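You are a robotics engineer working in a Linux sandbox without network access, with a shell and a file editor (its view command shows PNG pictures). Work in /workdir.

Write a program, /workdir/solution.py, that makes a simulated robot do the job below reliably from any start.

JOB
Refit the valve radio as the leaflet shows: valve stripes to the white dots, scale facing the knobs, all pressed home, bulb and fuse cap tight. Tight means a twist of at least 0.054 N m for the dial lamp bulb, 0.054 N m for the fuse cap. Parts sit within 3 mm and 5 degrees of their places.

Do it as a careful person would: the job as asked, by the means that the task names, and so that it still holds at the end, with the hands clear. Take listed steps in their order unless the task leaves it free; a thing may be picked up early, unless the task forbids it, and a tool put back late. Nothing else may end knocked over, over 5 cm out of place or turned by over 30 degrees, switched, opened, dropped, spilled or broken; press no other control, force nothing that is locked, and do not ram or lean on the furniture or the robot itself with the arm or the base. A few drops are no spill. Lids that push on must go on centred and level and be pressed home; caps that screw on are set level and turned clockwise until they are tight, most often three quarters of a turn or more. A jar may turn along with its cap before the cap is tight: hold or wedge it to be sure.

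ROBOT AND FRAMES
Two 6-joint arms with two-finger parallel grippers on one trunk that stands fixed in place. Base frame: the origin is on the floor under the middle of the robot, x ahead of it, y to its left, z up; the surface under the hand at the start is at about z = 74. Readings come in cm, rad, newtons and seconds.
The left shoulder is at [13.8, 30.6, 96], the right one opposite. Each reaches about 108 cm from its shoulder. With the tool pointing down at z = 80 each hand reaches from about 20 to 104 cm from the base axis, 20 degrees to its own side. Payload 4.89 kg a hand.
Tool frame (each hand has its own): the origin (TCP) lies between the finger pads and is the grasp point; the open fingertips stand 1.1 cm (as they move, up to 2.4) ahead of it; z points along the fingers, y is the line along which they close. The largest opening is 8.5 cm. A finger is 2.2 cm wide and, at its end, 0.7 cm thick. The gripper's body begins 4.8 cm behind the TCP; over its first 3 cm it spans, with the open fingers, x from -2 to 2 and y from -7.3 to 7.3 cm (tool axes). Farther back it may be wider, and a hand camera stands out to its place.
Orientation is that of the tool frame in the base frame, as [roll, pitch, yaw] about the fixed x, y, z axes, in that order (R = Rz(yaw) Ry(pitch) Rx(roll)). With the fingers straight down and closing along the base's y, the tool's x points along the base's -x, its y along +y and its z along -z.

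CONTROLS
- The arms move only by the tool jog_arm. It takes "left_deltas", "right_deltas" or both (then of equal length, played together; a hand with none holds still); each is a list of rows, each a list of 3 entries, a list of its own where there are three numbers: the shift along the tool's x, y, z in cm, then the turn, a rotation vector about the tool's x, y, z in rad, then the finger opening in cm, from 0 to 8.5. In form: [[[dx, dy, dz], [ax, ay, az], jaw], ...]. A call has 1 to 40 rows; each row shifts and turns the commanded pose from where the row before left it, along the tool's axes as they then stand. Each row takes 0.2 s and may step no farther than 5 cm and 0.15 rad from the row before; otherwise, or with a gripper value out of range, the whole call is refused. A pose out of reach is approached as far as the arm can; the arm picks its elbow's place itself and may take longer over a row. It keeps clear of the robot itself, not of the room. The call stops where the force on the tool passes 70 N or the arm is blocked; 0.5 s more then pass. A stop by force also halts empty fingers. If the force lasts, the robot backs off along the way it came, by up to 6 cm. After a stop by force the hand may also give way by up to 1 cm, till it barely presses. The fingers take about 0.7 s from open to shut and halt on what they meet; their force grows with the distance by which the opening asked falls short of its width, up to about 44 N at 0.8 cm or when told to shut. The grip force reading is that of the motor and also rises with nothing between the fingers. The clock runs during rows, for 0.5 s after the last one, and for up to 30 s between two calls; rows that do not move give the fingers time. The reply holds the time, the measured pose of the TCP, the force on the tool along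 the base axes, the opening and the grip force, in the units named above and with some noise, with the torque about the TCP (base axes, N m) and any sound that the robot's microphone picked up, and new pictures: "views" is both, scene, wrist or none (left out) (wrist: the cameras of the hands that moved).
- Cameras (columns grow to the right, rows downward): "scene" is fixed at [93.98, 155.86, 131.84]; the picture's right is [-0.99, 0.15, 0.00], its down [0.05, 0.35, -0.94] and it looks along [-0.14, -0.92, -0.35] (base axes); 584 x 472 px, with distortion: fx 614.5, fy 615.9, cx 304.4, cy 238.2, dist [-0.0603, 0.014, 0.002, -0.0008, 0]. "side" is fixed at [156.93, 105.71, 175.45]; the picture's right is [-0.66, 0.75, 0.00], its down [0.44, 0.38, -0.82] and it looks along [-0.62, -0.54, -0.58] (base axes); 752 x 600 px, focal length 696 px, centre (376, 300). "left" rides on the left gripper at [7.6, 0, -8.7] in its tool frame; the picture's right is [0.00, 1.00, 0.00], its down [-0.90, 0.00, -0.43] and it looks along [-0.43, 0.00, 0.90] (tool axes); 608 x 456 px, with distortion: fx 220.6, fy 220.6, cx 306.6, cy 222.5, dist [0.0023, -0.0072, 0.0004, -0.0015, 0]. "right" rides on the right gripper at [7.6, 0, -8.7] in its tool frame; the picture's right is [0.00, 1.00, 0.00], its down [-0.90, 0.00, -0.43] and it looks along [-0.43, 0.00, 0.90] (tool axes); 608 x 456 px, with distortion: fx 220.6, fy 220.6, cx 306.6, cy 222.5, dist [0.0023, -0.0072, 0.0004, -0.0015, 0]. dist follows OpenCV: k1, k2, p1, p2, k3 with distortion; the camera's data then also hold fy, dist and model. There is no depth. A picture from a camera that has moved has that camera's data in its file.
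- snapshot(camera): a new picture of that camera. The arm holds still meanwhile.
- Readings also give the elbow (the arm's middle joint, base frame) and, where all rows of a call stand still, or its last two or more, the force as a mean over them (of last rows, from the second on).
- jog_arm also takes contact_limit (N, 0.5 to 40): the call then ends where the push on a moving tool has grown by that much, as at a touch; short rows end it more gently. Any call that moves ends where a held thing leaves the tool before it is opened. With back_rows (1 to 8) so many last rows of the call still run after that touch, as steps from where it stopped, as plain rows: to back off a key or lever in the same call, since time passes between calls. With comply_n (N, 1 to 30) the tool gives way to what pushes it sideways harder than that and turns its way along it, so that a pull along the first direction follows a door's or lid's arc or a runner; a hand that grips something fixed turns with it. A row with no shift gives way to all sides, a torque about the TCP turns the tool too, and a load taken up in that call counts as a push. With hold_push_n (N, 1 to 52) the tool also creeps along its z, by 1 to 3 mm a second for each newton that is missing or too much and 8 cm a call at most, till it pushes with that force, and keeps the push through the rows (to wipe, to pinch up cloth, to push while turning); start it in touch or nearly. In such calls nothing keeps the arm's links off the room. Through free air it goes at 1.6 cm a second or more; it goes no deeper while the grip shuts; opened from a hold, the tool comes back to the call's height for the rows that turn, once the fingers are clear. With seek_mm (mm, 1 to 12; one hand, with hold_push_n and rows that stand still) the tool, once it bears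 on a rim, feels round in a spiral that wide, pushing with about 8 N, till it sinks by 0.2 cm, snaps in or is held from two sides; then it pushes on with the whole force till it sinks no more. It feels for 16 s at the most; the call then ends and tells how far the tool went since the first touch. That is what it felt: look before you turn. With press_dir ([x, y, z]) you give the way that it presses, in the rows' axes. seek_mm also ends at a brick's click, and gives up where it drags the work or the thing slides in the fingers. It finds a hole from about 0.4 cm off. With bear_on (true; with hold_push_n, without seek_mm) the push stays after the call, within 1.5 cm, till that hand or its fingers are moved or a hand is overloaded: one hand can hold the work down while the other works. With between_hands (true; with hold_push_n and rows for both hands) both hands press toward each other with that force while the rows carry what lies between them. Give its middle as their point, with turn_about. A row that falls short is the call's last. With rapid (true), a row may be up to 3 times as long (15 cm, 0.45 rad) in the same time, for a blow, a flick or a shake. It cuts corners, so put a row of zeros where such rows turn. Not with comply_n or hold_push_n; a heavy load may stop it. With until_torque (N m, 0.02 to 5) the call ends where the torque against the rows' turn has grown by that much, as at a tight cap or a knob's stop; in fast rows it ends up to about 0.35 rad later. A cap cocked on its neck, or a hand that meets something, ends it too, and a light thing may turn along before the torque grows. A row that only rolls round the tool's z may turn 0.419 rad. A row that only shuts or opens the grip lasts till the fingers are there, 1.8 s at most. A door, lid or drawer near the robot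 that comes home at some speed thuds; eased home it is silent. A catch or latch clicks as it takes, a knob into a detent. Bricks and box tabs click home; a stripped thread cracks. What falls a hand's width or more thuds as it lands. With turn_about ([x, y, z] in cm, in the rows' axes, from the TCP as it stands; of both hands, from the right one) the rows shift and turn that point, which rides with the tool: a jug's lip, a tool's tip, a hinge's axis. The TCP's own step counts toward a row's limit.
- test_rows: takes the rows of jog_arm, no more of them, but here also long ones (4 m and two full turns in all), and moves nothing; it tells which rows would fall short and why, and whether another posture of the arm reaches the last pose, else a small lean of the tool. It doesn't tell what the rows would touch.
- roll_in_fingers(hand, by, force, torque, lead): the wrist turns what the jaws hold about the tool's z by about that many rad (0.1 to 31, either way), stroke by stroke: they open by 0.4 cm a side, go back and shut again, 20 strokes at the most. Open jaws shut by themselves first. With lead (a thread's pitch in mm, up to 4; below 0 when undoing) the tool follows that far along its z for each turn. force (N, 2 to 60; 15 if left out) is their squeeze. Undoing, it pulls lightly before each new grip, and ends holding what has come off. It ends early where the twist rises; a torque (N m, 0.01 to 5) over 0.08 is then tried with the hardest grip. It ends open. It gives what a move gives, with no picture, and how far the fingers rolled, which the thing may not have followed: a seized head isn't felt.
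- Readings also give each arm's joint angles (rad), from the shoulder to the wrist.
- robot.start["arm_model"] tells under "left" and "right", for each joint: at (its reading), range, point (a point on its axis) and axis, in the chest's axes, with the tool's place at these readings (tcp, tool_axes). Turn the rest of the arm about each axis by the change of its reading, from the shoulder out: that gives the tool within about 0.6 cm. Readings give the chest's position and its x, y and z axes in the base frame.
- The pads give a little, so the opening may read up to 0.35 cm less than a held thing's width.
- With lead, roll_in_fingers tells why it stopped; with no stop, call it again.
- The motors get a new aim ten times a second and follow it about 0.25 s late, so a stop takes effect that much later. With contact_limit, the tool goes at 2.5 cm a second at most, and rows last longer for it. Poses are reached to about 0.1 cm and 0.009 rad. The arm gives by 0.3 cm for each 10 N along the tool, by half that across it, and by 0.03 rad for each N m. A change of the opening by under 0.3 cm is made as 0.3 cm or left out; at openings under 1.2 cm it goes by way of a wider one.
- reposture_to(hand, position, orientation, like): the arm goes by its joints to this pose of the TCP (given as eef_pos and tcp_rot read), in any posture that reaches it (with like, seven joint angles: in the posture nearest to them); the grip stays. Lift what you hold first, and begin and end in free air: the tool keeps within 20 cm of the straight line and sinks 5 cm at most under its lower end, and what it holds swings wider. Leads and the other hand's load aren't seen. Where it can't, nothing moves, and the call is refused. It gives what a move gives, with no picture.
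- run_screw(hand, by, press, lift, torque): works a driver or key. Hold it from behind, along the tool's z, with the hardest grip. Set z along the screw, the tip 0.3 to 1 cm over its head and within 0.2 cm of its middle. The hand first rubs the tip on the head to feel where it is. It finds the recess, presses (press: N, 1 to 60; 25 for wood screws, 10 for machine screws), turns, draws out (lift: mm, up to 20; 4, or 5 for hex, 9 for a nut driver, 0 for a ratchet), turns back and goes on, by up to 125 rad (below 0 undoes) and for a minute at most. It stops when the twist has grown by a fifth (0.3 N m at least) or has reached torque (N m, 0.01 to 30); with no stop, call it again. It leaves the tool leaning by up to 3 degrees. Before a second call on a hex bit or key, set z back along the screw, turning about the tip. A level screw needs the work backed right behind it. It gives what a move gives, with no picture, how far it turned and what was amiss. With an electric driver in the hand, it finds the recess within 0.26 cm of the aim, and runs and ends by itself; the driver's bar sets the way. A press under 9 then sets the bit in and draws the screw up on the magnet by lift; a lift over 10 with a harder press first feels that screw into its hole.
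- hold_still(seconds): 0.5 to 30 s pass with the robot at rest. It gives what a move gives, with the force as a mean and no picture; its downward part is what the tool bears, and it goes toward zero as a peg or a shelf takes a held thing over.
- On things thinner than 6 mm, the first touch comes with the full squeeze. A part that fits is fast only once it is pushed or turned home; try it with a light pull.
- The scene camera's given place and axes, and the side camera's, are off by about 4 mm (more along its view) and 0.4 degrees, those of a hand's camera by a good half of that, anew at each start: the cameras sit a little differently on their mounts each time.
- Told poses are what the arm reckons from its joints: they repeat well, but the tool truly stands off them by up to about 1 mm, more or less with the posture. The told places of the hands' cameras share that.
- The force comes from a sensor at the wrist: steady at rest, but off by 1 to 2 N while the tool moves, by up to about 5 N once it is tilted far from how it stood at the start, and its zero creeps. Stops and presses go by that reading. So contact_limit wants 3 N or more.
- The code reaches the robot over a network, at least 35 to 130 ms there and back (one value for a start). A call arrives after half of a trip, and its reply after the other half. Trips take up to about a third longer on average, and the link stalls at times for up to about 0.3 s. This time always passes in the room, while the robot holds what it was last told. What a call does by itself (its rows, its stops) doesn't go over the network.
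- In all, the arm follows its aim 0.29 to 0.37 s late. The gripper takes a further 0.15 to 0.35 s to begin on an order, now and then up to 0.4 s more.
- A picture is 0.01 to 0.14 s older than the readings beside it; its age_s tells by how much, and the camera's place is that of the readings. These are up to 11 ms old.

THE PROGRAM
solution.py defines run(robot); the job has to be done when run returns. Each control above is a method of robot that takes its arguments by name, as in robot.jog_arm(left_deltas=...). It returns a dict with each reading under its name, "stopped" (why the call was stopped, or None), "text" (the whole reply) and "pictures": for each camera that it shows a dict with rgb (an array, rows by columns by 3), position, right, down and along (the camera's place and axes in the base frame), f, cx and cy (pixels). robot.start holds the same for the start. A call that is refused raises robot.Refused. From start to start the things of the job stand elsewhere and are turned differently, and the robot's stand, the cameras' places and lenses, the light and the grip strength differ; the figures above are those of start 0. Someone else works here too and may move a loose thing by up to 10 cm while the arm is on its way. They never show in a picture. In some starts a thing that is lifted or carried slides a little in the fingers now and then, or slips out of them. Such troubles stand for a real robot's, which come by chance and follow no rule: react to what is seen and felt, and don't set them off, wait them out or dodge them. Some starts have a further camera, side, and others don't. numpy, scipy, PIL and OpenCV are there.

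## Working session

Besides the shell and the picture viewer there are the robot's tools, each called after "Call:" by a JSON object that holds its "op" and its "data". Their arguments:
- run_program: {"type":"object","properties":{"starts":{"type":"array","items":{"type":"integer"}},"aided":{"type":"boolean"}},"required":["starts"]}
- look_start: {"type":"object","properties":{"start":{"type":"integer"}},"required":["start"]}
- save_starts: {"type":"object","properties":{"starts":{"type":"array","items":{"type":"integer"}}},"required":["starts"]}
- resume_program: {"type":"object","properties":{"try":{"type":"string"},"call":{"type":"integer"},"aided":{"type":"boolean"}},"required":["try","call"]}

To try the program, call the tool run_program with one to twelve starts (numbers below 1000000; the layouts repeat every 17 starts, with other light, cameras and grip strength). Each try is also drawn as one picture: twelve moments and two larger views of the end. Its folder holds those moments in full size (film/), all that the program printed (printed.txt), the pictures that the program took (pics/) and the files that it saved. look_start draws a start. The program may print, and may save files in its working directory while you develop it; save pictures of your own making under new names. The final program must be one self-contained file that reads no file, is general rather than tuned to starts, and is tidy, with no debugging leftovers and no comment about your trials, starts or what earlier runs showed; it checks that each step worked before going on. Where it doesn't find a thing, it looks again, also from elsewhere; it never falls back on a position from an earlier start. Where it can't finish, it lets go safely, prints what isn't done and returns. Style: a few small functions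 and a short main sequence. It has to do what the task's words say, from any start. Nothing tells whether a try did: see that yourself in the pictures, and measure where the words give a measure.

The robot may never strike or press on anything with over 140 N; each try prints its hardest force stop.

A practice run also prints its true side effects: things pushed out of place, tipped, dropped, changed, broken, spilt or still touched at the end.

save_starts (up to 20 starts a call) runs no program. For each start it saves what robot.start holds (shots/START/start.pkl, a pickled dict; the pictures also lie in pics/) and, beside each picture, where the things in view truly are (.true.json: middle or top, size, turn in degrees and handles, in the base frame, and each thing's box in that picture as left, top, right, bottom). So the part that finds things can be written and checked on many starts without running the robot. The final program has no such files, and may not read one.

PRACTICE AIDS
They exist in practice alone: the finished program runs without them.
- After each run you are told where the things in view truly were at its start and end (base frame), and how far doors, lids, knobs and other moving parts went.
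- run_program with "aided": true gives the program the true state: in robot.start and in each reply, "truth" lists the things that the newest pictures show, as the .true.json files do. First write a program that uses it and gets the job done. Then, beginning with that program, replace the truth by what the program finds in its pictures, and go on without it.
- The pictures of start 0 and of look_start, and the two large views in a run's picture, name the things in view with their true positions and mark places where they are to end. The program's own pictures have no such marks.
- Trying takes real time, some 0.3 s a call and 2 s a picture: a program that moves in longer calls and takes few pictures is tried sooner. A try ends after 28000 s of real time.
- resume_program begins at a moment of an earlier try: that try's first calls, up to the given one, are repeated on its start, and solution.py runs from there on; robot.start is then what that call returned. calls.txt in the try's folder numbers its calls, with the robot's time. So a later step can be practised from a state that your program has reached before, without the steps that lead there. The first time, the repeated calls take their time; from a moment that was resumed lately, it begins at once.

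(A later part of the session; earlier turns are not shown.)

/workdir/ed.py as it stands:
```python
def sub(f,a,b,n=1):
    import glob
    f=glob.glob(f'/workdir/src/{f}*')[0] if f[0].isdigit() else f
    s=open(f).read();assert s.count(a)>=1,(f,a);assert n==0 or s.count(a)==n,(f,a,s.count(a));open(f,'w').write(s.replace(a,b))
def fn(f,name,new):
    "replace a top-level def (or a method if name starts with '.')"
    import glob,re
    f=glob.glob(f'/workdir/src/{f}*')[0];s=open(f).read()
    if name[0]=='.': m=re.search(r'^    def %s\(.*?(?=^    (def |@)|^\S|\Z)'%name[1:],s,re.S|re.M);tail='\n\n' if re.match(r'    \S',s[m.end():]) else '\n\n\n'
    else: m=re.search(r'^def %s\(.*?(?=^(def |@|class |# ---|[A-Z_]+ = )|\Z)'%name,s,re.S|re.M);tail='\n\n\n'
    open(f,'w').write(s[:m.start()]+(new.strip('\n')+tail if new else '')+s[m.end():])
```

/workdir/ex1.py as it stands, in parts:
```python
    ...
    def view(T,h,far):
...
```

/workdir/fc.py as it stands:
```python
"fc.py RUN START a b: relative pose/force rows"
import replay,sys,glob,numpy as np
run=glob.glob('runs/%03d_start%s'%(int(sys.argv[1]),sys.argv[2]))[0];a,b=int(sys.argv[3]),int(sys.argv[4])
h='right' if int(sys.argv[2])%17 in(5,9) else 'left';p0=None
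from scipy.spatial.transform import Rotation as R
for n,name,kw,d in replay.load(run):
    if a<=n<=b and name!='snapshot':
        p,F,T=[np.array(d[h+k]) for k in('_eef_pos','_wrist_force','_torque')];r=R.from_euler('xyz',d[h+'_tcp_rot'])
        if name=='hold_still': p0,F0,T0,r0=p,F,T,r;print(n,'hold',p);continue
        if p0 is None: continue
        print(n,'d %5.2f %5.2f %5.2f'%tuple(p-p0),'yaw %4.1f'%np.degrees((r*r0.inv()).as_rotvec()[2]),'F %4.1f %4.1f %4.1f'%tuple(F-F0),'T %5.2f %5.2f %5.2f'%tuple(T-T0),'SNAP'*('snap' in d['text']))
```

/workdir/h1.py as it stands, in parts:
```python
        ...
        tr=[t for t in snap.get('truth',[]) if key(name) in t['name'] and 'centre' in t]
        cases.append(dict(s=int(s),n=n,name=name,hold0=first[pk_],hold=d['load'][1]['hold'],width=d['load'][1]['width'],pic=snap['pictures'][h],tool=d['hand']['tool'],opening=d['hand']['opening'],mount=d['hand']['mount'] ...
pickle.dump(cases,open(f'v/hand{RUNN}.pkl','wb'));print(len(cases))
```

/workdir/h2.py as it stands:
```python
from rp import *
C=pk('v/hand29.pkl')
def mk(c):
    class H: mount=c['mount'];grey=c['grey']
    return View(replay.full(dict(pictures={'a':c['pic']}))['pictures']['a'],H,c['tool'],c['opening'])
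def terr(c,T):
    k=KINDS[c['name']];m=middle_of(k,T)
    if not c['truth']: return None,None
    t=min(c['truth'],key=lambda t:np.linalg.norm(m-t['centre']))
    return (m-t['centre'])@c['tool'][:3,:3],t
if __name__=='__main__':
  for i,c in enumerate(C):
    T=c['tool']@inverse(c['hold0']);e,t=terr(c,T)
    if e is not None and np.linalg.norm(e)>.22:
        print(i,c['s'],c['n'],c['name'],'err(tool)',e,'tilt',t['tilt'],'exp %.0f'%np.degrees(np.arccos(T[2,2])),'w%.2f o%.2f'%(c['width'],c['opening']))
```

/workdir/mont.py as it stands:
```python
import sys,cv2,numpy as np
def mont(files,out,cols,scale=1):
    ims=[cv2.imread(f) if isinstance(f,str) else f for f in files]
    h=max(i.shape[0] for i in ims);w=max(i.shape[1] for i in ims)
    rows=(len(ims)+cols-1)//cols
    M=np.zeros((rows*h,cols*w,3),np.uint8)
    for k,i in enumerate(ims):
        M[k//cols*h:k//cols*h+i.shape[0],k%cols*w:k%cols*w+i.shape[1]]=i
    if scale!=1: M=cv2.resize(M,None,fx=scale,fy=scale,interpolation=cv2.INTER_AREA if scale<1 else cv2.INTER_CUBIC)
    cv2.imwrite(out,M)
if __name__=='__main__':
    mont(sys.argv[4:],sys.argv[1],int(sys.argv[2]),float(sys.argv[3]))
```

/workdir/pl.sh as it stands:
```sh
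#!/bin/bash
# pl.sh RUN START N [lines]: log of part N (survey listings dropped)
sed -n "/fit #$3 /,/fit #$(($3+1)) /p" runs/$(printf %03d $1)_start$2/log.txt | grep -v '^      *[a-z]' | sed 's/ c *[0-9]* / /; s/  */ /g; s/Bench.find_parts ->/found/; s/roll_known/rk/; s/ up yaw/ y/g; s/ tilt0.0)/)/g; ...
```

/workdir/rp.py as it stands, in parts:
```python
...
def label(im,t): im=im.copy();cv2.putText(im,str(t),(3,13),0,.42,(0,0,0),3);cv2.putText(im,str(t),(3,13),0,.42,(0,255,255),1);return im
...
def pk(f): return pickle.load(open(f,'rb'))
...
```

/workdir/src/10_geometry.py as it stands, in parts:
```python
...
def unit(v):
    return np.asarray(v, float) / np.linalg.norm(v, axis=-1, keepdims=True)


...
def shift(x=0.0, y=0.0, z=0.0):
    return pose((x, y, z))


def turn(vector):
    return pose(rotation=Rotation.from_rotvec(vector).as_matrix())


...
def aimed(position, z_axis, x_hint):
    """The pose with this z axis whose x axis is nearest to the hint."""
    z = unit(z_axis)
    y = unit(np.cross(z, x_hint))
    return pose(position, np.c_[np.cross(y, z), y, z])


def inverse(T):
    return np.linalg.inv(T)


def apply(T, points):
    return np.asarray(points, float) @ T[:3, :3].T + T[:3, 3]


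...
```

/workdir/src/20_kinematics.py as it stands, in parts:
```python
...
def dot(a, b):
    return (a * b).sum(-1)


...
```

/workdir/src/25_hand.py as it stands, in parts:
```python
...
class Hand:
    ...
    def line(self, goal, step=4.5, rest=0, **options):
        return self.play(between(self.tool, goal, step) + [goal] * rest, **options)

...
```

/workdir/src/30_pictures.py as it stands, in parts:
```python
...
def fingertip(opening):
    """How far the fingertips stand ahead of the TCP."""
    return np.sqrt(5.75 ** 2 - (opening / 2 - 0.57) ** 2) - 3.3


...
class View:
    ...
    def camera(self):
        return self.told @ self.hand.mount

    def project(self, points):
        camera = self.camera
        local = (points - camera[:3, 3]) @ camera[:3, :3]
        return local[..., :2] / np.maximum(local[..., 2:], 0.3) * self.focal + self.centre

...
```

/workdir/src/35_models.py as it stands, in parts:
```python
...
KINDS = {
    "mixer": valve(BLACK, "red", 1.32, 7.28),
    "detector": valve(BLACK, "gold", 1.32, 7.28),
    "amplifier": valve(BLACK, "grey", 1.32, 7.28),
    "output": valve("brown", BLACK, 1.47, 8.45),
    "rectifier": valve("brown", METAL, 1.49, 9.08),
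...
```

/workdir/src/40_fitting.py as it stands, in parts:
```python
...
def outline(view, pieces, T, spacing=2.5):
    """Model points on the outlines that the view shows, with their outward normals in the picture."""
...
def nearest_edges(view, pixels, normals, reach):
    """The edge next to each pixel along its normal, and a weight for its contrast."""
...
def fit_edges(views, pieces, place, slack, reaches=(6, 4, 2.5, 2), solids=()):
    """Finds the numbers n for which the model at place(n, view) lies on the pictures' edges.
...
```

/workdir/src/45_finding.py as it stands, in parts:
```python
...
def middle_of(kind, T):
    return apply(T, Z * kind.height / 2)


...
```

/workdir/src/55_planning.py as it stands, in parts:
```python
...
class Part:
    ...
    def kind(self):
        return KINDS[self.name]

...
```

View /workdir/v/a.png

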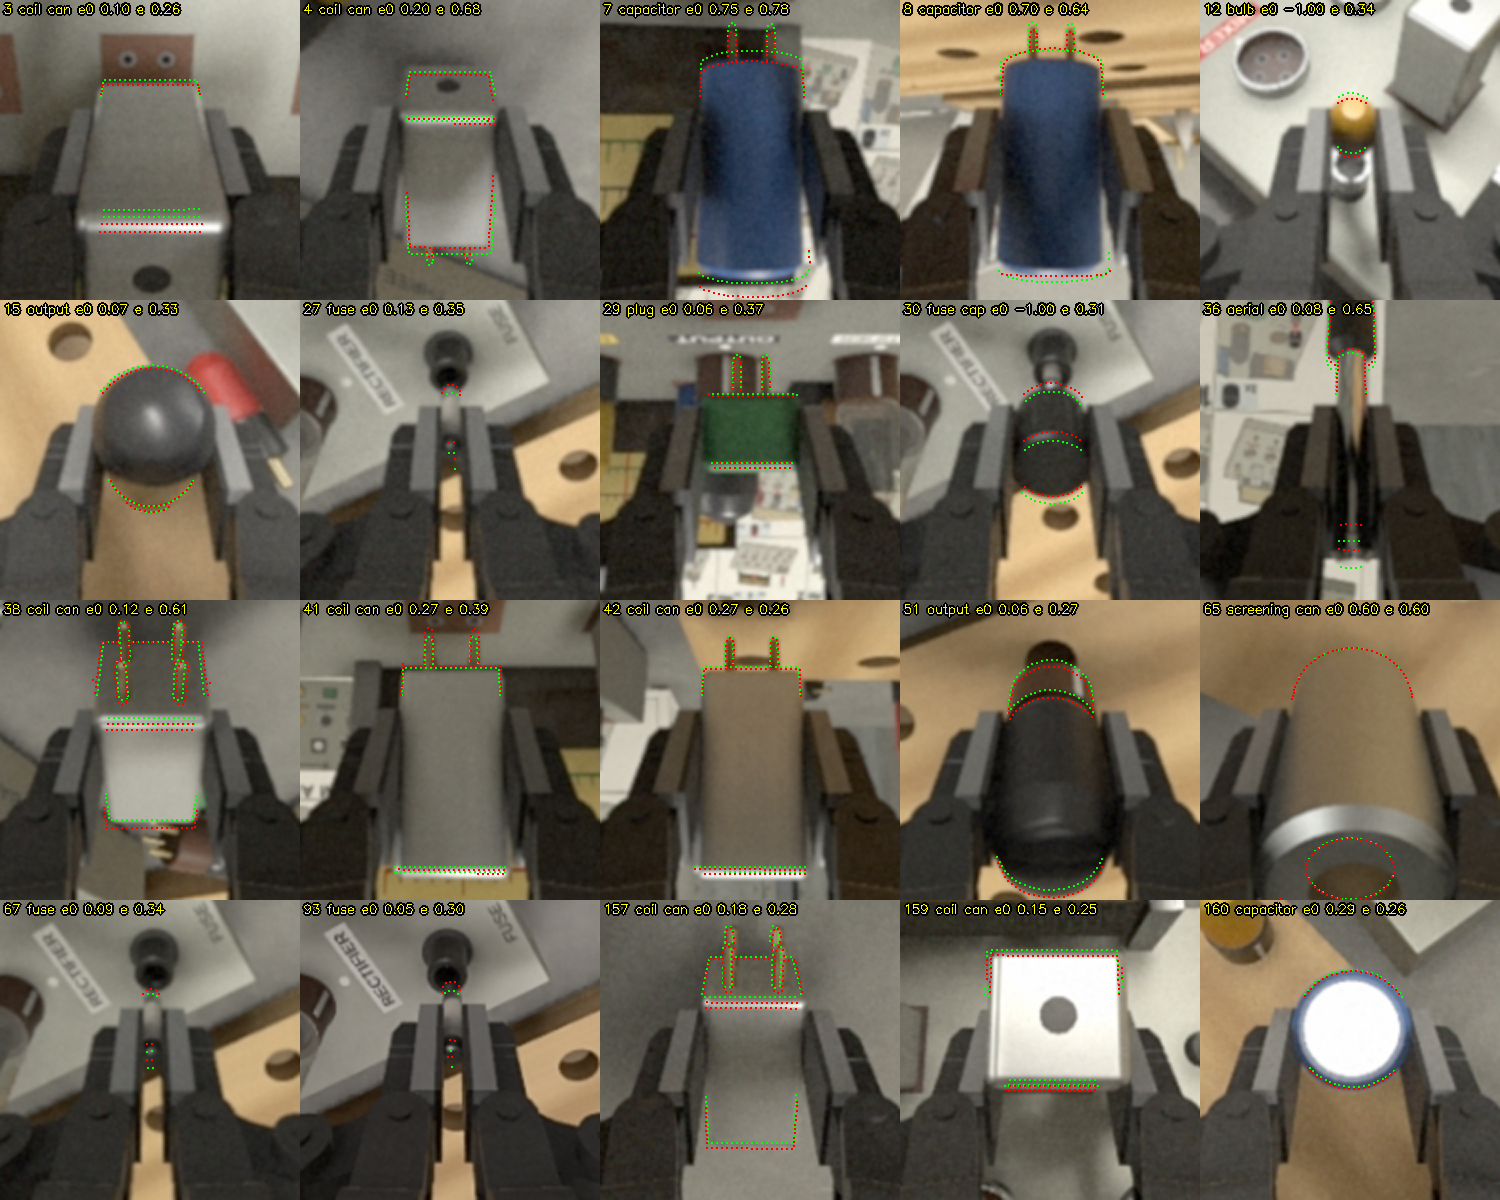

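```bash
cd /workdir; python - <<'EOF'
from ed import *
sub('h1.py',"pick=pk_,","pick=pk_,down=-Rotation.from_euler('xyz',by[max(pk_,0)][3][h+'_tcp_rot']).as_matrix()[2],")
EOF
python h1.py 29 34 35 36 37 38 42 43 45 46 47 48 49
cat > h4.py <<'EOF'
from h2 import *
seen=set()
for i,c in enumerate(C):
    if (c['s'],c['pick']) in seen: continue
    seen.add((c['s'],c['pick']))
    T=c['tool']@inverse(c['hold0']);e,t=terr(c,T)
    if e is None or np.linalg.norm(e)>3: continue
    dt=t['tilt']-np.degrees(np.arccos(T[2,2]))
    ang=lambda v:np.degrees(np.arctan2(v[0],v[2]))
    if np.linalg.norm(e)>.22 or abs(dt)>2.5:
        print(i,c['s'],c['n'],c['name'],'slide %.2f dir %.0f | pick g %.0f hover g %.0f axis %.0f | dtilt %.0f'%(np.linalg.norm(e),ang(-e),ang(c['down']),ang(-c['tool'][2,:3]),ang(-inverse(c['hold0'])[:3,2]),dt))
EOF
python h4.py
```

```text
415
2 34 187 coil can slide 0.40 dir 32 | pick g -40 hover g 50 axis 50 | dtilt 1
7 34 430 capacitor slide 0.75 dir -44 | pick g -40 hover g 50 axis 50 | dtilt 1
22 34 1747 mixer slide 0.35 dir 166 | pick g -0 hover g -0 axis 0 | dtilt -0
41 35 434 coil can slide 0.27 dir -64 | pick g -50 hover g 40 axis 40 | dtilt 2
73 36 71 aerial slide 0.40 dir 22 | pick g 30 hover g 30 axis 30 | dtilt -0
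75 36 174 coil can slide 0.36 dir -19 | pick g -0 hover g 0 axis 0 | dtilt 1
76 36 209 coil can slide 0.33 dir 46 | pick g 50 hover g -40 axis -40 | dtilt 2
86 36 736 mixer slide 0.12 dir 46 | pick g -17 hover g -17 axis 75 | dtilt -3
100 37 110 scale slide 1.34 dir 3 | pick g 0 hover g -0 axis -0 | dtilt -0
160 38 277 capacitor slide 0.29 dir -169 | pick g 50 hover g -40 axis -40 | dtilt 1
162 38 385 capacitor slide 0.23 dir -124 | pick g -20 hover g -20 axis -110 | dtilt 0
182 38 1399 mixer slide 0.25 dir 53 | pick g -61 hover g 30 axis 30 | dtilt -0
184 38 1479 amplifier slide 0.27 dir -159 | pick g 42 hover g -50 axis -50 | dtilt 1
185 38 1529 amplifier slide 0.25 dir -101 | pick g 0 hover g 0 axis -0 | dtilt -0
233 43 612 output slide 0.36 dir -34 | pick g 30 hover g -60 axis -60 | dtilt 1
245 43 1397 plug slide 0.25 dir 135 | pick g -15 hover g -14 axis -15 | dtilt 0
280 45 1761 plug slide 0.26 dir 21 | pick g 30 hover g -60 axis -60 | dtilt -0
281 45 1816 plug slide 1.08 dir -149 | pick g -15 hover g -15 axis 75 | dtilt 89
282 45 1847 plug slide 0.76 dir -149 | pick g -15 hover g -15 axis 75 | dtilt 90
283 45 1879 plug slide 0.80 dir 109 | pick g -20 hover g -20 axis -110 | dtilt 89
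284 45 1912 plug slide 0.81 dir 158 | pick g 30 hover g -60 axis -60 | dtilt 90
305 46 838 amplifier slide 0.31 dir 70 | pick g -42 hover g 50 axis 50 | dtilt 1
312 46 1199 fuse slide 1.50 dir -158 | pick g 0 hover g 0 axis 0 | dtilt -0
343 48 71 aerial slide 0.44 dir 35 | pick g 30 hover g 30 axis 30 | dtilt -0
346 48 250 coil can slide 0.26 dir -48 | pick g -40 hover g 50 axis 50 | dtilt 3
347 48 517 coil can slide 0.58 dir 6 | pick g -0 hover g 0 axis -0 | dtilt -0
352 48 851 output slide 0.88 dir 29 | pick g 40 hover g 40 axis 130 | dtilt -0
360 48 1946 amplifier slide 0.20 dir 43 | pick g -32 hover g 60 axis 60 | dtilt 3
362 48 2027 screening can slide 0.22 dir -127 | pick g -0 hover g -0 axis 0 | dtilt 1
364 48 2101 fuse slide 0.27 dir -16 | pick g -0 hover g 0 axis 0 | dtilt -0
376 49 469 coil can slide 0.27 dir 75 | pick g -60 hover g 30 axis 30 | dtilt 1
386 49 929 rectifier slide 0.17 dir 27 | pick g 40 hover g -50 axis -50 | dtilt 3
```

```bash
cd /workdir; cat > h5.py <<'EOF'
from h2 import *
import multiprocessing as mp
use=pk('v/use29.pkl');seen=set();cases=[]
for i in use:
    c=C[i]
    if (c['s'],c['pick']) in seen or i in(281,282,283,284,312): continue
    seen.add((c['s'],c['pick']));cases.append(i)
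def support(view,pieces,T,reach=2):
    points,normals=outline(view,pieces,T,1.5)
    if not len(points): return 0.
    pixels=view.project(apply(T,points));edges,weights=nearest_edges(view,pixels,normals,reach)
    hit=weights*np.exp(-(dot(edges-pixels,normals)/1.3)**2)
    return ((hit-.45)*normals[:,1]**2).sum()*1.5
def profile(i):
    "support for true-pose offsets on a grid in the pad plane"
    c=C[i];v=mk(c);k=KINDS[c['name']];T0=c['tool']@inverse(c['hold0']);R=c['tool'][:3,:3]
    g=np.arange(-1.6,1.61,.1)
    return np.array([[support(v,k.pieces,shift(*R@(x,0,z))@T0) for x in g] for z in g])
if __name__=='__main__':
    pick=[i for i in cases if i in(2,3,4,7,12,15,27,29,30,36,38,41,51,67,73,75,76,100,157,159,160,233,347,352,364,31,25,32)]
    with mp.Pool(2) as p: R=p.map(profile,pick)
    ims=[]
    for i,m in zip(pick,R):
        c=C[i];e,_=terr(c,c['tool']@inverse(c['hold0']))
        im=cv2.resize(cv2.applyColorMap(np.uint8(255*(m-m.min())/np.ptp(m)),cv2.COLORMAP_VIRIDIS),None,fx=6,fy=6,interpolation=0)
        cv2.circle(im,(99,99),3,(255,255,255))
        if e is not None and np.linalg.norm(e)<3: cv2.circle(im,(int(99-60*e[0]),int(99-60*e[2])),3,(0,0,255))
        for g in (c['down'],-c['tool'][2,:3]): cv2.line(im,(99,99),(int(99+90*g[0]),int(99+90*g[2])),(255,255,255))
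        ims.append(label(im,f"{i} {c['name']} {m.min():.0f}..{m.max():.0f}"))
    mont(ims,'v/a.png',7)
EOF
time OMP_NUM_THREADS=1 python h5.py
```

```text
real	0m29.915s
user	0m55.304s
sys	0m0.360s
```

View /workdir/v/a.png

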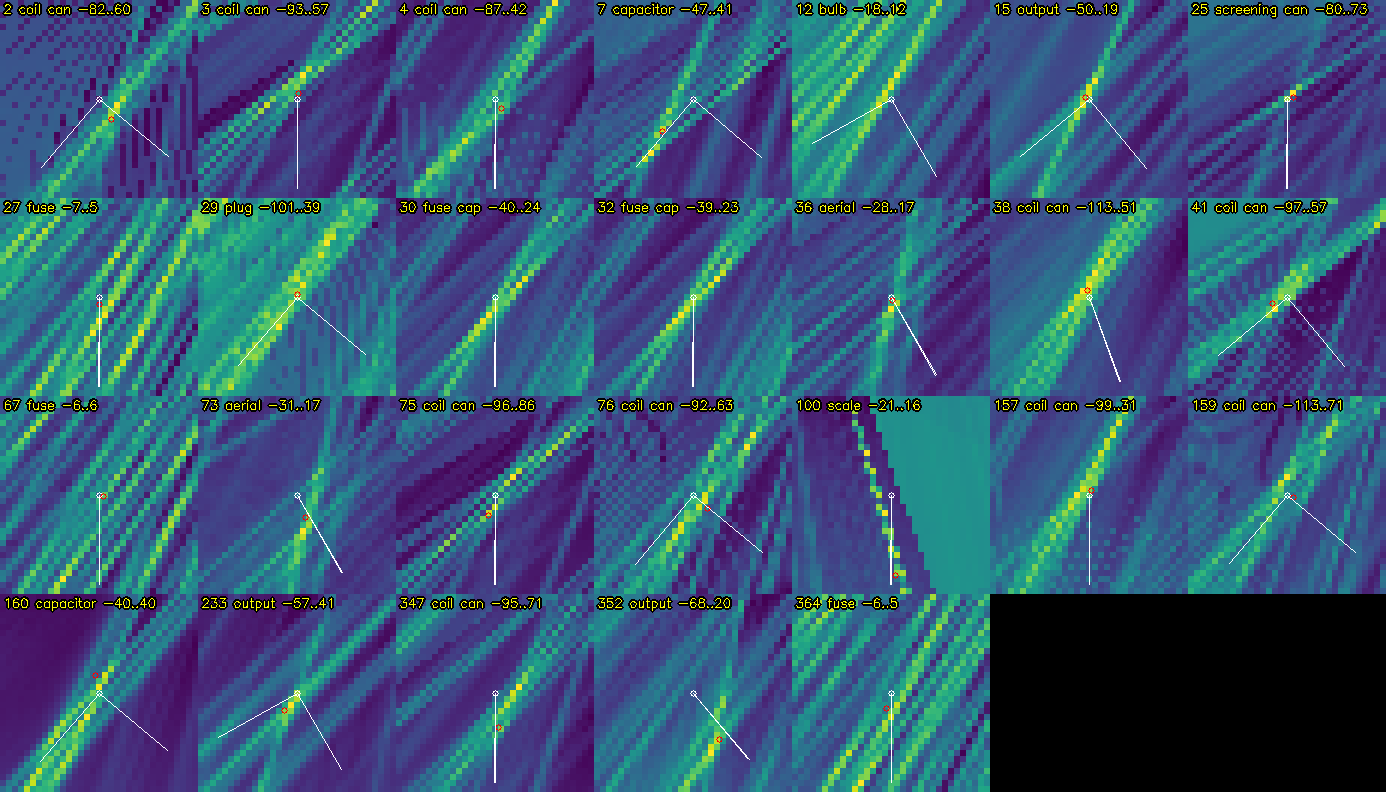

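```bash
cd /workdir; cat > h6.py <<'EOF'
from h5 import *
def hits(view,pieces,T):
    points,normals=outline(view,pieces,T,1.5)
    if not len(points): return 0.
    pixels=view.project(apply(T,points));edges,weights=nearest_edges(view,pixels,normals,2)
    return np.average(weights*np.exp(-(dot(edges-pixels,normals)/1.3)**2),weights=normals[:,1]**2+1e-3)
def cands(view,kind,start,width,downs):
    pivot=aimed(apply(view.tool,Z*(fingertip(width)-1)),start[:3,2],view.tool[:3,1])
    out=[]
    for j,s,d in [(-1,0,Z)]+[(j,s,d) for j,d in enumerate(downs) for s in (.3,.5,.7,.9,1.1,1.3,1.5)]:
        place=lambda n,view=None: shift(*s*d)@pivot@shift(*n[:3])@turn((n[3],n[4],0))@inverse(pivot)@start
        n,share=fit_edges([view],kind.pieces,place,(0.01,0.015,0.015,0.005,0.005),(3,2))
        out.append((j,s,hits(view,kind.pieces,place(n)),n,place(n),abs(d@unit(pivot[:3,3]-view.camera[:3,3]))))
    return out
def job(a):
    i,sl,j=a;c=C[i];v=mk(c);k=KINDS[c['name']];T0=c['tool']@inverse(c['hold0']);g0=c['tool'][:3,:3]@c['down']
    downs=[-Z]+[g0]*int(g0[2]>-.9)
    start=shift(*-sl*downs[min(j,len(downs)-1)])@T0
    e,_=terr(c,T0);e=np.zeros(3) if e is None or np.linalg.norm(e)>3 else c['tool'][:3,:3]@e
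    return i,sl,c['name'],middle_of(k,T0)-e,start,cands(v,k,start,c['width'],downs),c['tool'][:3,1],len(downs)
if __name__=='__main__':
    rs=np.random.RandomState(0);jobs=[(i,0,0) for i in cases]
    for i in cases:
        e,_=terr(C[i],C[i]['tool']@inverse(C[i]['hold0']))
        if e is None or not .25<np.linalg.norm(e)<3: jobs.append((i,rs.uniform(.3,1.4),rs.randint(2)))
    with mp.Pool(2) as p: R=p.map(job,jobs)
    pickle.dump(R,open('v/h6.pkl','wb'))
EOF
time OMP_NUM_THREADS=1 python h6.py
cat > h7.py <<'EOF'
from rp import *
R=pk('v/h6.pkl')
def ev(pen,pen2,w,show=0):
    rows={}
    for i,sl,name,m,start,cs,y,nd in R:
        if name=='scale': continue
        c=max(cs,key=lambda c:c[2]-(c[1]>0)*(pen+pen2*c[5]**8+.03*c[1])-w*(c[3][1]**2+c[3][2]**2)) if pen<5 else cs[0]
        T=c[4] if pen<9 else start
        e=middle_of(KINDS[name],T)-m;lat=abs(e@unit(np.cross(y,Z)))
        rows.setdefault((name if show else '',sl>0),[]).append((lat,abs(e[2])))
    for k,v in sorted(rows.items()):
        v=np.array(v);print(pen,pen2,w,k,len(v),'lat>.15 %d >.25 %d >.4 %d | vert>.3 %d >.5 %d'%((v[:,0]>.15).sum(),(v[:,0]>.25).sum(),(v[:,0]>.4).sum(),(v[:,1]>.3).sum(),(v[:,1]>.5).sum()))
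if __name__=='__main__':
  for a in [(9,0,0),(5,0,0),(.1,.2,3),(.15,.2,3),(.2,.2,3),(.15,.2,6),(.2,.2,8),(.15,0,3),(.25,0,6)]: ev(*a)
EOF
python h7.py
```

```text
9 0 0 ('', False) 296 lat>.15 26 >.25 6 >.4 1 | vert>.3 8 >.5 2
9 0 0 ('', True) 277 lat>.15 59 >.25 45 >.4 41 | vert>.3 225 >.5 190
5 0 0 ('', False) 296 lat>.15 23 >.25 3 >.4 1 | vert>.3 8 >.5 2
5 0 0 ('', True) 277 lat>.15 59 >.25 45 >.4 41 | vert>.3 225 >.5 188
0.1 0.2 3 ('', False) 296 lat>.15 24 >.25 5 >.4 3 | vert>.3 10 >.5 2
0.1 0.2 3 ('', True) 277 lat>.15 40 >.25 20 >.4 15 | vert>.3 12 >.5 8
0.15 0.2 3 ('', False) 296 lat>.15 23 >.25 4 >.4 2 | vert>.3 10 >.5 2
0.15 0.2 3 ('', True) 277 lat>.15 41 >.25 23 >.4 17 | vert>.3 12 >.5 8
0.2 0.2 3 ('', False) 296 lat>.15 24 >.25 4 >.4 2 | vert>.3 9 >.5 3
0.2 0.2 3 ('', True) 277 lat>.15 42 >.25 24 >.4 19 | vert>.3 15 >.5 10
0.15 0.2 6 ('', False) 296 lat>.15 23 >.25 4 >.4 2 | vert>.3 10 >.5 2
0.15 0.2 6 ('', True) 277 lat>.15 41 >.25 23 >.4 17 | vert>.3 12 >.5 8
0.2 0.2 8 ('', False) 296 lat>.15 24 >.25 4 >.4 2 | vert>.3 9 >.5 3
0.2 0.2 8 ('', True) 277 lat>.15 42 >.25 24 >.4 19 | vert>.3 15 >.5 10
0.15 0 3 ('', False) 296 lat>.15 24 >.25 5 >.4 3 | vert>.3 13 >.5 4
0.15 0 3 ('', True) 277 lat>.15 38 >.25 16 >.4 10 | vert>.3 12 >.5 7
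0.25 0 6 ('', False) 296 lat>.15 24 >.25 4 >.4 2 | vert>.3 9 >.5 2
0.25 0 6 ('', True) 277 lat>.15 38 >.25 19 >.4 15 | vert>.3 17 >.5 12
real	0m36.359s
user	1m6.259s
sys	0m3.666s
```

```bash
cd /workdir; cat > h8.py <<'EOF'
from h7 import *
C=pk('v/hand29.pkl')
pen,pen2,w=.15,0.1,4
for i,sl,name,m,start,cs,y,nd in R:
    c=max(cs,key=lambda c:c[2]-(c[1]>0)*(pen+pen2*c[5]**8+.03*c[1])-w*(c[3][1]**2+c[3][2]**2))
    e=middle_of(KINDS[name],c[4])-m;lat=abs(e@unit(np.cross(y,Z)))
    if lat>.25 or abs(e[2])>.4 or (sl==0 and c[1]>0): print(i,name,'inj %.1f'%sl,'chose',c[0],c[1],'hit %.2f null %.2f'%(c[2],cs[0][2]),'lat %.2f vert %.2f'%(lat,e[2]),'g %.0f %.0f'%tuple(np.degrees(np.arctan2(v[0],v[2])) for v in(C[i]['down'],-C[i]['tool'][2,:3])))
EOF
python h8.py
```

```text
2 coil can inj 0.0 chose 0 0.3 hit 0.93 null 0.06 lat 0.14 vert 0.06 g -40 50
7 capacitor inj 0.0 chose 1 1.3 hit 0.65 null 0.23 lat 0.53 vert -0.06 g -40 50
12 bulb inj 0.0 chose 0 0.3 hit 0.74 null 0.30 lat 0.00 vert -0.30 g 30 -60
27 fuse inj 0.0 chose 0 0.5 hit 0.67 null 0.14 lat 0.02 vert -0.37 g -1 0
37 scale inj 0.0 chose 0 0.3 hit 0.70 null 0.03 lat 0.04 vert -0.27 g -0 -0
41 coil can inj 0.0 chose -1 0 hit 0.53 null 0.53 lat 0.27 vert -0.07 g -50 40
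46 capacitor inj 0.0 chose 0 0.3 hit 0.77 null 0.33 lat 0.03 vert -0.21 g -0 0
67 fuse inj 0.0 chose 0 1.3 hit 0.59 null 0.31 lat 0.07 vert -1.28 g -0 -0
73 aerial inj 0.0 chose 0 0.5 hit 0.54 null 0.29 lat 0.04 vert -0.11 g 30 30
75 coil can inj 0.0 chose 0 0.3 hit 0.92 null 0.59 lat 0.09 vert 0.06 g -0 0
76 coil can inj 0.0 chose -1 0 hit 0.51 null 0.51 lat 0.32 vert 0.02 g 50 -40
87 mixer inj 0.0 chose 1 0.3 hit 0.87 null 0.42 lat 0.13 vert 0.01 g -62 30
100 scale inj 0.0 chose 0 0.7 hit 0.85 null 0.06 lat 0.08 vert 0.64 g 0 -0
158 coil can inj 0.0 chose 0 0.3 hit 0.73 null 0.46 lat 0.01 vert -0.20 g 30 -60
162 capacitor inj 0.0 chose 0 1.5 hit 0.51 null 0.11 lat 0.19 vert -1.55 g -20 -20
165 bulb inj 0.0 chose 0 0.3 hit 0.59 null 0.40 lat 0.00 vert -0.29 g -30 60
227 capacitor inj 0.0 chose 0 0.3 hit 0.67 null 0.40 lat 0.09 vert -0.24 g -15 -15
231 bulb inj 0.0 chose 0 0.3 hit 0.72 null 0.35 lat 0.00 vert -0.30 g 40 -50
238 mixer inj 0.0 chose 1 0.5 hit 0.74 null 0.24 lat 0.56 vert -0.14 g -42 50
244 plug inj 0.0 chose 0 0.3 hit 0.70 null 0.27 lat 0.07 vert -0.16 g 30 -60
280 plug inj 0.0 chose 1 0.3 hit 0.63 null 0.45 lat 0.02 vert 0.02 g 30 -60
305 amplifier inj 0.0 chose 0 0.3 hit 0.46 null 0.25 lat 0.10 vert 0.00 g -42 50
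343 aerial inj 0.0 chose -1 0 hit 0.32 null 0.32 lat 0.04 vert 0.44 g 30 30
345 coil can inj 0.0 chose 1 0.5 hit 0.57 null 0.36 lat 0.48 vert -0.03 g -60 30
347 coil can inj 0.0 chose 0 0.5 hit 0.65 null 0.15 lat 0.06 vert 0.09 g -0 0
352 output inj 0.0 chose 0 0.5 hit 0.36 null 0.17 lat 0.16 vert 0.32 g 40 40
360 amplifier inj 0.0 chose 0 0.3 hit 0.53 null 0.16 lat 0.06 vert -0.08 g -32 60
364 fuse inj 0.0 chose 0 0.3 hit 0.70 null 0.36 lat 0.08 vert -0.04 g -0 0
380 bulb inj 0.0 chose 0 0.3 hit 0.77 null 0.32 lat 0.00 vert -0.30 g 40 -50
5 coil can inj 0.8 chose -1 0 hit 0.53 null 0.53 lat 0.00 vert 0.90 g -60 30
12 bulb inj 0.9 chose -1 0 hit 0.58 null 0.58 lat 0.93 vert -0.01 g 30 -60
39 coil can inj 0.7 chose -1 0 hit 0.36 null 0.36 lat 0.03 vert 0.58 g -50 40
44 capacitor inj 0.5 chose -1 0 hit 0.35 null 0.35 lat 0.50 vert -0.06 g -50 40
47 bulb inj 0.6 chose -1 0 hit 0.64 null 0.64 lat 0.58 vert -0.01 g -30 60
61 amplifier inj 0.8 chose -1 0 hit 0.38 null 0.38 lat 0.75 vert -0.02 g -32 60
67 fuse inj 0.8 chose 0 1.3 hit 0.57 null 0.21 lat 0.07 vert -0.52 g -0 -0
93 fuse inj 1.0 chose 0 0.5 hit 0.55 null 0.32 lat 0.04 vert 0.55 g 0 0
159 coil can inj 0.4 chose 1 0.3 hit 0.70 null 0.02 lat 0.26 vert -0.02 g 50 -40
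163 capacitor inj 0.3 chose 0 1.1 hit 0.66 null 0.29 lat 0.05 vert -0.80 g 40 -50
165 bulb inj 0.5 chose 0 0.3 hit 0.51 null 0.32 lat 0.54 vert -0.28 g -30 60
197 coil can inj 0.6 chose -1 0 hit 0.55 null 0.55 lat 0.53 vert 0.10 g -30 60
201 capacitor inj 0.6 chose -1 0 hit 0.63 null 0.63 lat 0.71 vert 0.08 g -50 40
238 mixer inj 0.8 chose 1 1.3 hit 0.73 null 0.27 lat 0.55 vert -0.14 g -42 50
244 plug inj 0.9 chose 1 0.7 hit 0.42 null 0.18 lat 0.28 vert 0.14 g 30 -60
253 coil can inj 0.6 chose -1 0 hit 0.75 null 0.75 lat 0.74 vert -0.04 g -40 50
255 coil can inj 0.9 chose 1 0.5 hit 0.88 null 0.49 lat 0.32 vert -0.00 g -40 50
261 bulb inj 1.4 chose -1 0 hit 0.58 null 0.58 lat 1.38 vert -0.00 g -40 50
263 detector inj 1.4 chose -1 0 hit 0.42 null 0.42 lat 0.11 vert 1.44 g 42 -50
276 fuse inj 0.6 chose -1 0 hit 0.63 null 0.63 lat 0.06 vert 0.64 g -0 0
279 plug inj 0.9 chose 0 1.5 hit 0.47 null 0.20 lat 0.16 vert -0.58 g -15 -15
290 scale inj 0.4 chose -1 0 hit 0.52 null 0.52 lat 0.23 vert 0.42 g 1 -0
296 bulb inj 0.4 chose -1 0 hit 0.57 null 0.57 lat 0.39 vert -0.01 g -30 60
321 coil can inj 1.1 chose 1 1.5 hit 0.67 null 0.28 lat 0.42 vert 0.05 g -60 30
336 plug inj 0.4 chose -1 0 hit 0.83 null 0.83 lat 0.43 vert 0.02 g -40 50
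345 coil can inj 0.5 chose -1 0 hit 0.42 null 0.42 lat 0.49 vert -0.01 g -60 30
360 amplifier inj 1.0 chose -1 0 hit 0.32 null 0.32 lat 0.99 vert 0.15 g -32 60
373 scale inj 0.4 chose -1 0 hit 0.65 null 0.65 lat 0.23 vert 0.40 g 0 0
```

```bash
cd /workdir; W=150 ./pl.sh 29 35 4 45; python fc.py 29 35 754 775
```

```text
 722 1113s fit #4 capacitor
 726 1121s found capacitor (71.67 61.85 75.53 ax-106 el0) r0.86 err[0. 0.06 0.03] tyaw-106.0 ttilt90
 726 1121s pin_roll -> 1 -> (71.67 61.85 75.53 ax-106 el0)
 726 1121s inspect -> (71.67 61.85 75.53 ax-106 el0) rk True err[0. 0.06 0.03] tyaw-106.0 ttilt90
 726 1121s next_move -> 226 options; tilt50 z4.9 x1.5 w3.06 sl0.4 c3.0 goal(80.43 28.30 77.35 y45) seat=True
 733 1136s !! pick the fingers met something on their way down
 739 1145s found capacitor (71.68 61.83 75.53 ax-106 el0) r0.91 err[0.01 0.04 0.03] tyaw-106.0 ttilt90
 739 1145s pin_roll -> 176 -> (71.68 61.83 75.53 ax-106 el0)
 739 1145s inspect -> (71.68 61.83 75.53 ax-106 el0) rk True err[0.01 0.04 0.03] tyaw-106.0 ttilt90
 739 1145s next_move -> 224 options; tilt40 z6.7 x1.2 w3.06 sl0.2 c3.3 goal(80.43 28.30 77.35 y-135) seat=True
 752 1166s pick -> True open 3.08
 754 1171s measure_load -> dh [-0.03 0.04 0.09] [ 0.39 0.28 -0. ] deck [0.01 0.08 0. ] err[0.07 0.02 0.03] tyaw139.0 ttilt0
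 754 1171s set_in ('(80.48 28.23 77.35 y-135)', (1.25, 1.65, 10, 18, 0.8))
 771 1190s ease_down -> height 1.03 lever [ 0.49 -0.05] at [79.41 29.1 85.04]
 783 1203s ease_down -> height 1.31 lever [ 0.28 -1.42] at [79.29 28.93 85.26]
 801 1224s ease_down -> height 1.05 lever [0.86 0.16] at [79.49 29.14 85.07]
 821 1246s ease_down -> height 1.02 lever [ 1.48 -1.02] at [79.46 29.05 85.04]
 837 1263s ease_down -> height 1.13 lever [ 0.63 -1.21] at [79.39 29.14 85.14]
 852 1280s ease_down -> height 1.11 lever [ 0.48 -0.85] at [79.29 29.15 85.12]
 869 1298s ease_down -> height 1.05 lever [ 0.59 -0.39] at [79.28 29.14 85.06]
 879 1310s ease_down -> height 1.28 lever [ 0.18 -1.75] at [79.46 28.8 85.29]
 891 1322s ease_down -> height 1.28 lever [ 0.37 -0.09] at [79.63 28.96 85.29]
 904 1337s ease_down -> height 1.27 lever [ 0.85 -1.27] at [79.24 28.7 85.28]
 916 1351s ease_down -> height 1.29 lever [-0.79 -0.96] at [79.81 29.3 85.3 ]
 928 1364s ease_down -> height 1.28 lever [ 1.92 -1.63] at [79.85 29.2 85.29]
 940 1377s ease_down -> height 1.28 lever [ 1.24 -1.42] at [79.67 29.38 85.29]
 952 1390s ease_down -> height 1.27 lever [ 0.66 -0.75] at [79.36 29.3 85.29]
 966 1405s ease_down -> height 1.07 lever [ 0.93 -0.66] at [79.17 29.22 85.08]
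 978 1418s ease_down -> height 1.27 lever [ 0.83 -1.19] at [79.12 28.88 85.29]
 990 1431s ease_down -> height 1.29 lever [-0.74 -1.11] at [79.36 28.66 85.31]
1002 1444s ease_down -> height 1.27 lever [ 0.3 -1.68] at [79.64 28.64 85.28]
1014 1457s ease_down -> height 1.28 lever [ 0.19 -1.21] at [79.89 28.9 85.29]
1015 1458s !! set_in it did not go in
1018 1464s measure_load -> dh [-0.05 0.11 0.05] [0.79 0.43 0. ] deck [ 0.01 -0.08 0. ] err[0.03 0.06 0.01] tyaw-162.0 ttilt3
1018 1464s set_in ('(83.17 52.90 75.10 y-75)', ((1.2), (1.6), 3, 3, (0.84)))
1038 1487s ease_down -> height 0.12 lever [0.58 1.15] at [82.06 52.42 81.85]
1044 1499s found capacitor (83.27 52.87 75.22 y-75 tilt0.1) r0.90 err[-0.03 0.08 0.14] tyaw-165.0 ttilt0
1044 1499s inspect -> (83.27 52.87 75.22 y-75 tilt0.1) rk True err[-0.03 0.08 0.14] tyaw-165.0 ttilt0
1044 1499s next_move -> 1696 options; tilt0 z5.4 x0.0 w3.06 sl0.7 c-0.3 goal(80.41 28.28 77.35 y-135) seat=True
1057 1520s pick -> True open 3.04
1059 1524s measure_load -> dh [ 0.02 -0.04 -0.07] [ 0.32 0.02 -0. ] deck [ 0.01 -0.01 0. ] err[-0.03 0.02 0. ] tyaw136.0 ttilt0
1059 1524s set_in ('(80.40 28.28 77.35 y-135)', (1.25, 1.65, 10, 27, 0.8))
1073 1540s ease_down -> height 0.99 lever [-0. 0.94] at [80.39 28.17 83.8 ]
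1085 1553s heard: snap
1086 1554s ease_down -> height 0.06 lever [0.19 0.1 ] at [80.22 28.29 82.85]
759 hold [79.49 29.01 85.68]
760 d  0.02  0.00 -0.23 yaw  0.0 F -0.3  0.4  0.0 T -0.05 -0.03 -0.02 
761 d  0.00  0.03 -0.50 yaw  0.0 F  0.4  0.2  0.3 T -0.01  0.07 -0.05 
762 d -0.03  0.05 -0.51 yaw -0.2 F -1.6  1.9  4.7 T  0.06  0.17 -0.05 
763 d -0.05  0.06 -0.52 yaw -0.2 F -1.0  0.8 10.2 T -0.11  0.02 -0.10 
764 d -0.06  0.07 -0.51 yaw -0.3 F -1.0  0.4 11.8 T -0.11  0.02 -0.09 
765 d -0.07  0.08 -0.52 yaw -0.3 F -1.2  0.7 13.6 T -0.15  0.02 -0.15 
766 d -0.10  0.09 -0.55 yaw -1.2 F -1.6  1.4 13.8 T -0.11 -0.04 -0.12 
767 d -0.08  0.09 -0.56 yaw -1.4 F -1.2  0.2 13.5 T -0.18 -0.10 -0.12 
768 d -0.09  0.11 -0.63 yaw -2.4 F -1.2  0.4 14.0 T -0.07 -0.11 -0.08 
769 d -0.11  0.10 -0.64 yaw -2.4 F  0.5  0.8 15.7 T  0.00 -0.20 -0.06 
770 d -0.10  0.10 -0.64 yaw -2.4 F -1.6  0.6 18.2 T -0.01 -0.09 -0.08 
771 d -0.08  0.09 -0.64 yaw -2.5 F -1.0  0.0 12.0 T  0.02 -0.13 -0.05 
772 d -0.12  0.10 -0.53 yaw -2.3 F  3.1 -0.6  1.9 T -0.06 -0.20 -0.03 
773 d -0.12 -0.16 -0.02 yaw  8.7 F -0.1  0.5 -0.5 T -0.08 -0.06 -0.04 
774 d -0.11 -0.13 -0.05 yaw  8.1 F  0.2  0.6 -0.3 T -0.08 -0.01 -0.07 
775 d  0.00 -0.20 -0.02 yaw  8.6 F  0.2 -0.1 -0.2 T  0.02 -0.01 -0.01 
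```

```bash
cd /workdir; python fc.py 29 35 1059 1087; grep -h "ease_down\|set_in\|fit #" runs/029_start*/log.txt | python -c "
import sys,re,collections
name=None;rows=collections.defaultdict(list)
for l in sys.stdin:
    if 'fit #' in l: name=l.split('fit #')[1].split(' ',1)[1].strip()
    elif 'set_in (' in l:
        a=re.findall(r'[\d.]+',l.split(\"',\")[1].replace('np.float64',''));cur=[];rows[name,'seat' if float(a[2])!=3 and float(a[0])!=1 or name=='screening can' and float(a[3])>3 else 'stand'].append(cur)
    elif 'ease_down' in l: cur.append(float(l.split('height')[1].split()[0]))
for k,v in rows.items():
    if k[0]!='scale': print(k,' '.join('/'.join('%.2f'%x for x in c[:4])+('+%d'%(len(c)-4) if len(c)>4 else '') for c in v[:26]))
"
```

```text
1062 hold [80.43 28.26 84.45]
1063 d  0.00 -0.02 -0.22 yaw  0.0 F -0.4  0.0  0.5 T  0.01 -0.06  0.03 
1064 d  0.02 -0.05 -0.48 yaw  0.0 F  0.6 -1.1  1.0 T  0.04 -0.05 -0.02 
1065 d  0.01 -0.04 -0.57 yaw  0.0 F -0.3 -0.6  3.4 T  0.04 -0.05 -0.01 
1066 d  0.01 -0.05 -0.59 yaw -0.1 F -1.8 -1.0  8.4 T  0.14  0.00 -0.01 
1067 d  0.02 -0.06 -0.60 yaw -0.1 F -2.6 -0.9 12.5 T  0.17  0.08 -0.01 
1068 d -0.01 -0.08 -0.62 yaw -0.1 F -2.0 -0.5 15.9 T  0.21 -0.03 -0.01 
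1069 d -0.01 -0.08 -0.62 yaw -0.1 F -2.1 -0.6 17.7 T  0.26 -0.03 -0.02 
1070 d -0.02 -0.07 -0.63 yaw -0.1 F -1.7 -2.0 19.6 T  0.18 -0.01 -0.02 
1071 d -0.04 -0.10 -0.66 yaw -0.1 F -0.2 -0.1 19.6 T  0.23 -0.11 -0.02 
1072 d -0.03 -0.09 -0.67 yaw -0.1 F -2.2 -2.0 23.5 T  0.22  0.00 -0.02 
1073 d -0.04 -0.09 -0.65 yaw -0.1 F -0.2 -0.7 14.4 T  0.20 -0.08 -0.05 
1074 d -0.04 -0.09 -0.60 yaw -0.1 F  2.4 -0.1  3.6 T  0.05 -0.10 -0.03 
1075 d -0.16  0.04 -0.50 yaw  4.1 F -1.5  0.8  1.4 T  0.12  0.06  0.02 
1076 d -0.14 -0.06 -0.23 yaw  4.0 F  0.0 -0.2 -0.2 T  0.04  0.00 -0.01 
1077 hold [80.29 28.21 84.22]
1078 d  0.00 -0.02 -0.18 yaw  0.0 F  0.0  0.1  0.5 T  0.04  0.05  0.00 
1079 d -0.03  0.05 -0.30 yaw  0.1 F -1.8  1.8  3.3 T  0.13  0.04  0.03 
1080 d -0.04  0.04 -0.37 yaw  0.1 F -1.5  0.8  6.8 T  0.09  0.07  0.03 
1081 d -0.04  0.04 -0.40 yaw  0.1 F -2.8  0.6 10.5 T  0.12  0.05  0.04 
1082 d -0.03  0.05 -0.44 yaw  0.1 F -3.7  0.5 14.1 T  0.17  0.10  0.03 
1083 d -0.06  0.08 -0.86 yaw  0.2 F -0.4  0.2 11.4 T  0.00 -0.08  0.08 
1084 d -0.10  0.06 -0.96 yaw  0.7 F -2.2  1.4 14.5 T  0.10  0.01  0.03 
1085 d -0.07  0.08 -1.37 yaw  0.7 F  0.6 -0.1 10.4 T  0.01 -0.02  0.03 SNAP
1086 d -0.07  0.08 -1.37 yaw  0.7 F  0.6 -0.8  8.7 T  0.05 -0.03  0.03 
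1087 d -0.07  0.07 -1.37 yaw  0.7 F -0.2  0.2  1.2 T  0.00 -0.04  0.01 
('aerial', 'seat') -0.10 0.75/-0.92 0.01 -0.07 -0.12 -0.10 -0.02 0.04 -0.10 -0.02 0.05 0.25/-0.87
('coil can', 'stand') 0.11 -0.37 0.49 0.08 0.11 3.90/3.86/3.85/2.65 2.63 3.81 3.87/3.91/2.68 2.58 3.91/3.83 0.31 0.03 0.06 0.09 -0.01 0.15 0.15
('coil can', 'seat') 0.32 0.10 -0.02 1.15/1.16/1.16/1.14+11 -0.02 0.11 0.52/0.05 -0.19 0.10 0.32 1.31/1.33/1.34/0.09 0.02 1.33/1.34/1.35/1.34+8 1.33/1.31/1.32/1.31+1 0.03 0.04 0.08 0.21 0.19 1.22/1.25/1.25/1.28+8 1.97/1.26/1.27/0.02 1.38/1.39/1.41/0.08 0.10
('capacitor', 'stand') 0.04 -0.11 0.08 0.12 0.00 1.81 1.11 1.09 -0.08 0.01 0.04 0.09 0.05 0.01 0.05 0.11 -0.08 0.04 0.03
('capacitor', 'seat') 1.54/1.29/1.28/1.27+15 1.29/1.27/1.29/1.29+15 1.27/1.16/1.27/1.28+6 1.03/1.31/1.05/1.02+15 0.99/0.06 1.28/1.39/1.30/1.46+1 0.61/-0.73 -0.06 1.31/1.31/1.32/1.32+15 1.28/1.27/1.28/1.28+15 1.26/1.27/1.27/1.30+15 1.17/1.31/0.01 1.27/1.07/1.29/1.28+15 1.22/-0.03 -0.13 -0.07 0.01 0.07
('bulb', 'seat') -0.30 0.57/0.20 0.01 0.25 -0.25 -0.04 0.08 0.10 0.04 0.16 -0.23
('detector', 'stand') -0.02 0.03 2.99 3.08 3.10 0.01 0.02 0.07 0.04 0.22 0.04 0.03 0.10 0.05 0.03 0.05 0.01 -0.01 0.14 0.01 0.05
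('detector', 'seat') -0.11 -0.11 -0.07 -0.07 1.23/1.25/1.24/1.22+4 0.12 -0.07 -0.02 -0.02
('output', 'stand') -0.29 0.03 0.07 0.05 1.06 1.07 3.10 -0.04 0.35 -0.11 0.06 -0.02 1.33/0.08 0.73/0.75/0.73/0.77+15 0.76/0.73/0.76/0.77+15 0.84/0.81/0.83/0.83+15 0.85/0.86/0.85/0.87+13 0.07
('output', 'seat') -0.04 1.28/1.29/1.26/1.29+15 0.00 -0.09 -0.04 -0.06 -0.03 -0.08 -0.09 -0.10
('rectifier', 'stand') 0.04 1.24/1.20/1.22/1.22+8 0.07 -0.05 -0.06 -0.09 1.09 1.08 3.09 -0.02 0.22 0.01 0.03 -0.01 0.08 -0.05 0.13 0.03 -0.08 1.32/1.33/1.32/1.32+1
('rectifier', 'seat') -0.05 1.07/1.20/1.20/1.17+15 1.15/1.18/1.16/1.18+15 1.16/1.12/1.14/-0.17 -0.04 -0.10 -0.12 1.26/1.26/1.26/1.24+15 -0.12 1.19/-0.00 -0.01 -0.03 0.24 -0.00
('mixer', 'stand') -0.02 0.00 0.08 0.04 1.06 1.08 1.08 0.06 0.10 0.04 -0.03 0.05 0.06 -0.01 0.13
('mixer', 'seat') -0.04 1.31/1.33/1.29/1.32+4 -0.04 -0.07 -0.04 0.02 -0.03 0.00 -0.06
('amplifier', 'stand') 0.15 0.04 0.05 1.09 3.08 1.09 -0.08 -0.01 0.08 0.10 0.04 -0.01
('amplifier', 'seat') -0.04 -0.05 -0.03 0.03 -0.02 -0.02 1.18/1.36/1.24/1.35+5 0.02 -0.05 -0.06
('screening can', 'seat') -0.06 -0.03 0.93/0.92/0.92/0.87+1 0.79/0.81/0.79/0.81+1 -0.05 -0.20 -0.02 -0.09 0.03 -0.05 -0.02 -0.07 -0.04 -0.08 0.83/-0.60 -0.51 -0.00 -0.11 -0.05 -0.07 -0.09 -0.81
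('fuse', 'seat') 2.02/2.18/2.16/2.02+1 -0.30 1.98/1.96/1.95/1.96+1 1.44/1.31 2.03/2.03/2.03/2.03+8 1.93/1.92/1.94/1.87+7 -0.62 -0.72 -0.39 1.91/1.92/1.93/1.86+8 1.68/1.68/1.68/1.67+4
('plug', 'stand') 0.05 3.04 3.07 3.05 -0.18 0.10 0.27 0.17 0.20 0.14 -0.05 -0.70 -0.76 -0.74
('plug', 'seat') 1.22/0.32/0.02 -0.02 0.01 0.09 1.27/1.27/1.26/1.26+3 -0.21 0.73/-0.86 -0.08/-0.20 -0.11 1.35/1.34/1.32/1.34+11 -0.04 -0.05
('fuse cap', 'seat') 0.54 0.15 0.13 -0.15 0.09 -0.10 -0.16 -0.15 0.13 -0.18 1.26/1.28/1.25/0.29 1.29/1.29/1.24/1.25+1
('fuse cap', 'stand') -0.36 3.02 3.09 3.07 -0.81 -0.76 -0.73
('knob', 'seat') 0.03 0.02 0.05 0.05 0.04 0.07 0.03 0.01 -0.04 0.03 0.05 0.04 0.01 -0.03 0.09 -0.10 0.05 -0.08 0.07 -0.06 -0.03 0.04 -0.02 -0.02 -0.01 -0.00
('screening can', 'stand') -0.29 3.03 1.06 3.06 1.09 3.04 1.07 -0.71 -0.75 -0.70 -0.77 -0.74 -0.75
('bulb', 'stand') -0.09 3.10 1.09 1.10 0.03 -0.06 -0.08 -0.05 -0.04 -0.07
('fuse', 'stand') 1.08 3.00 1.07 0.35 -0.72 0.18 -0.73 -0.58 0.58 -0.77 -0.74 -0.71
('knob', 'stand') 1.07 1.06 1.07 1.07 3.07 3.05 1.07 1.06 1.06 -0.76 -0.77 -0.76 -0.80 -0.71 -0.70 -0.77 -0.71 -0.76
```

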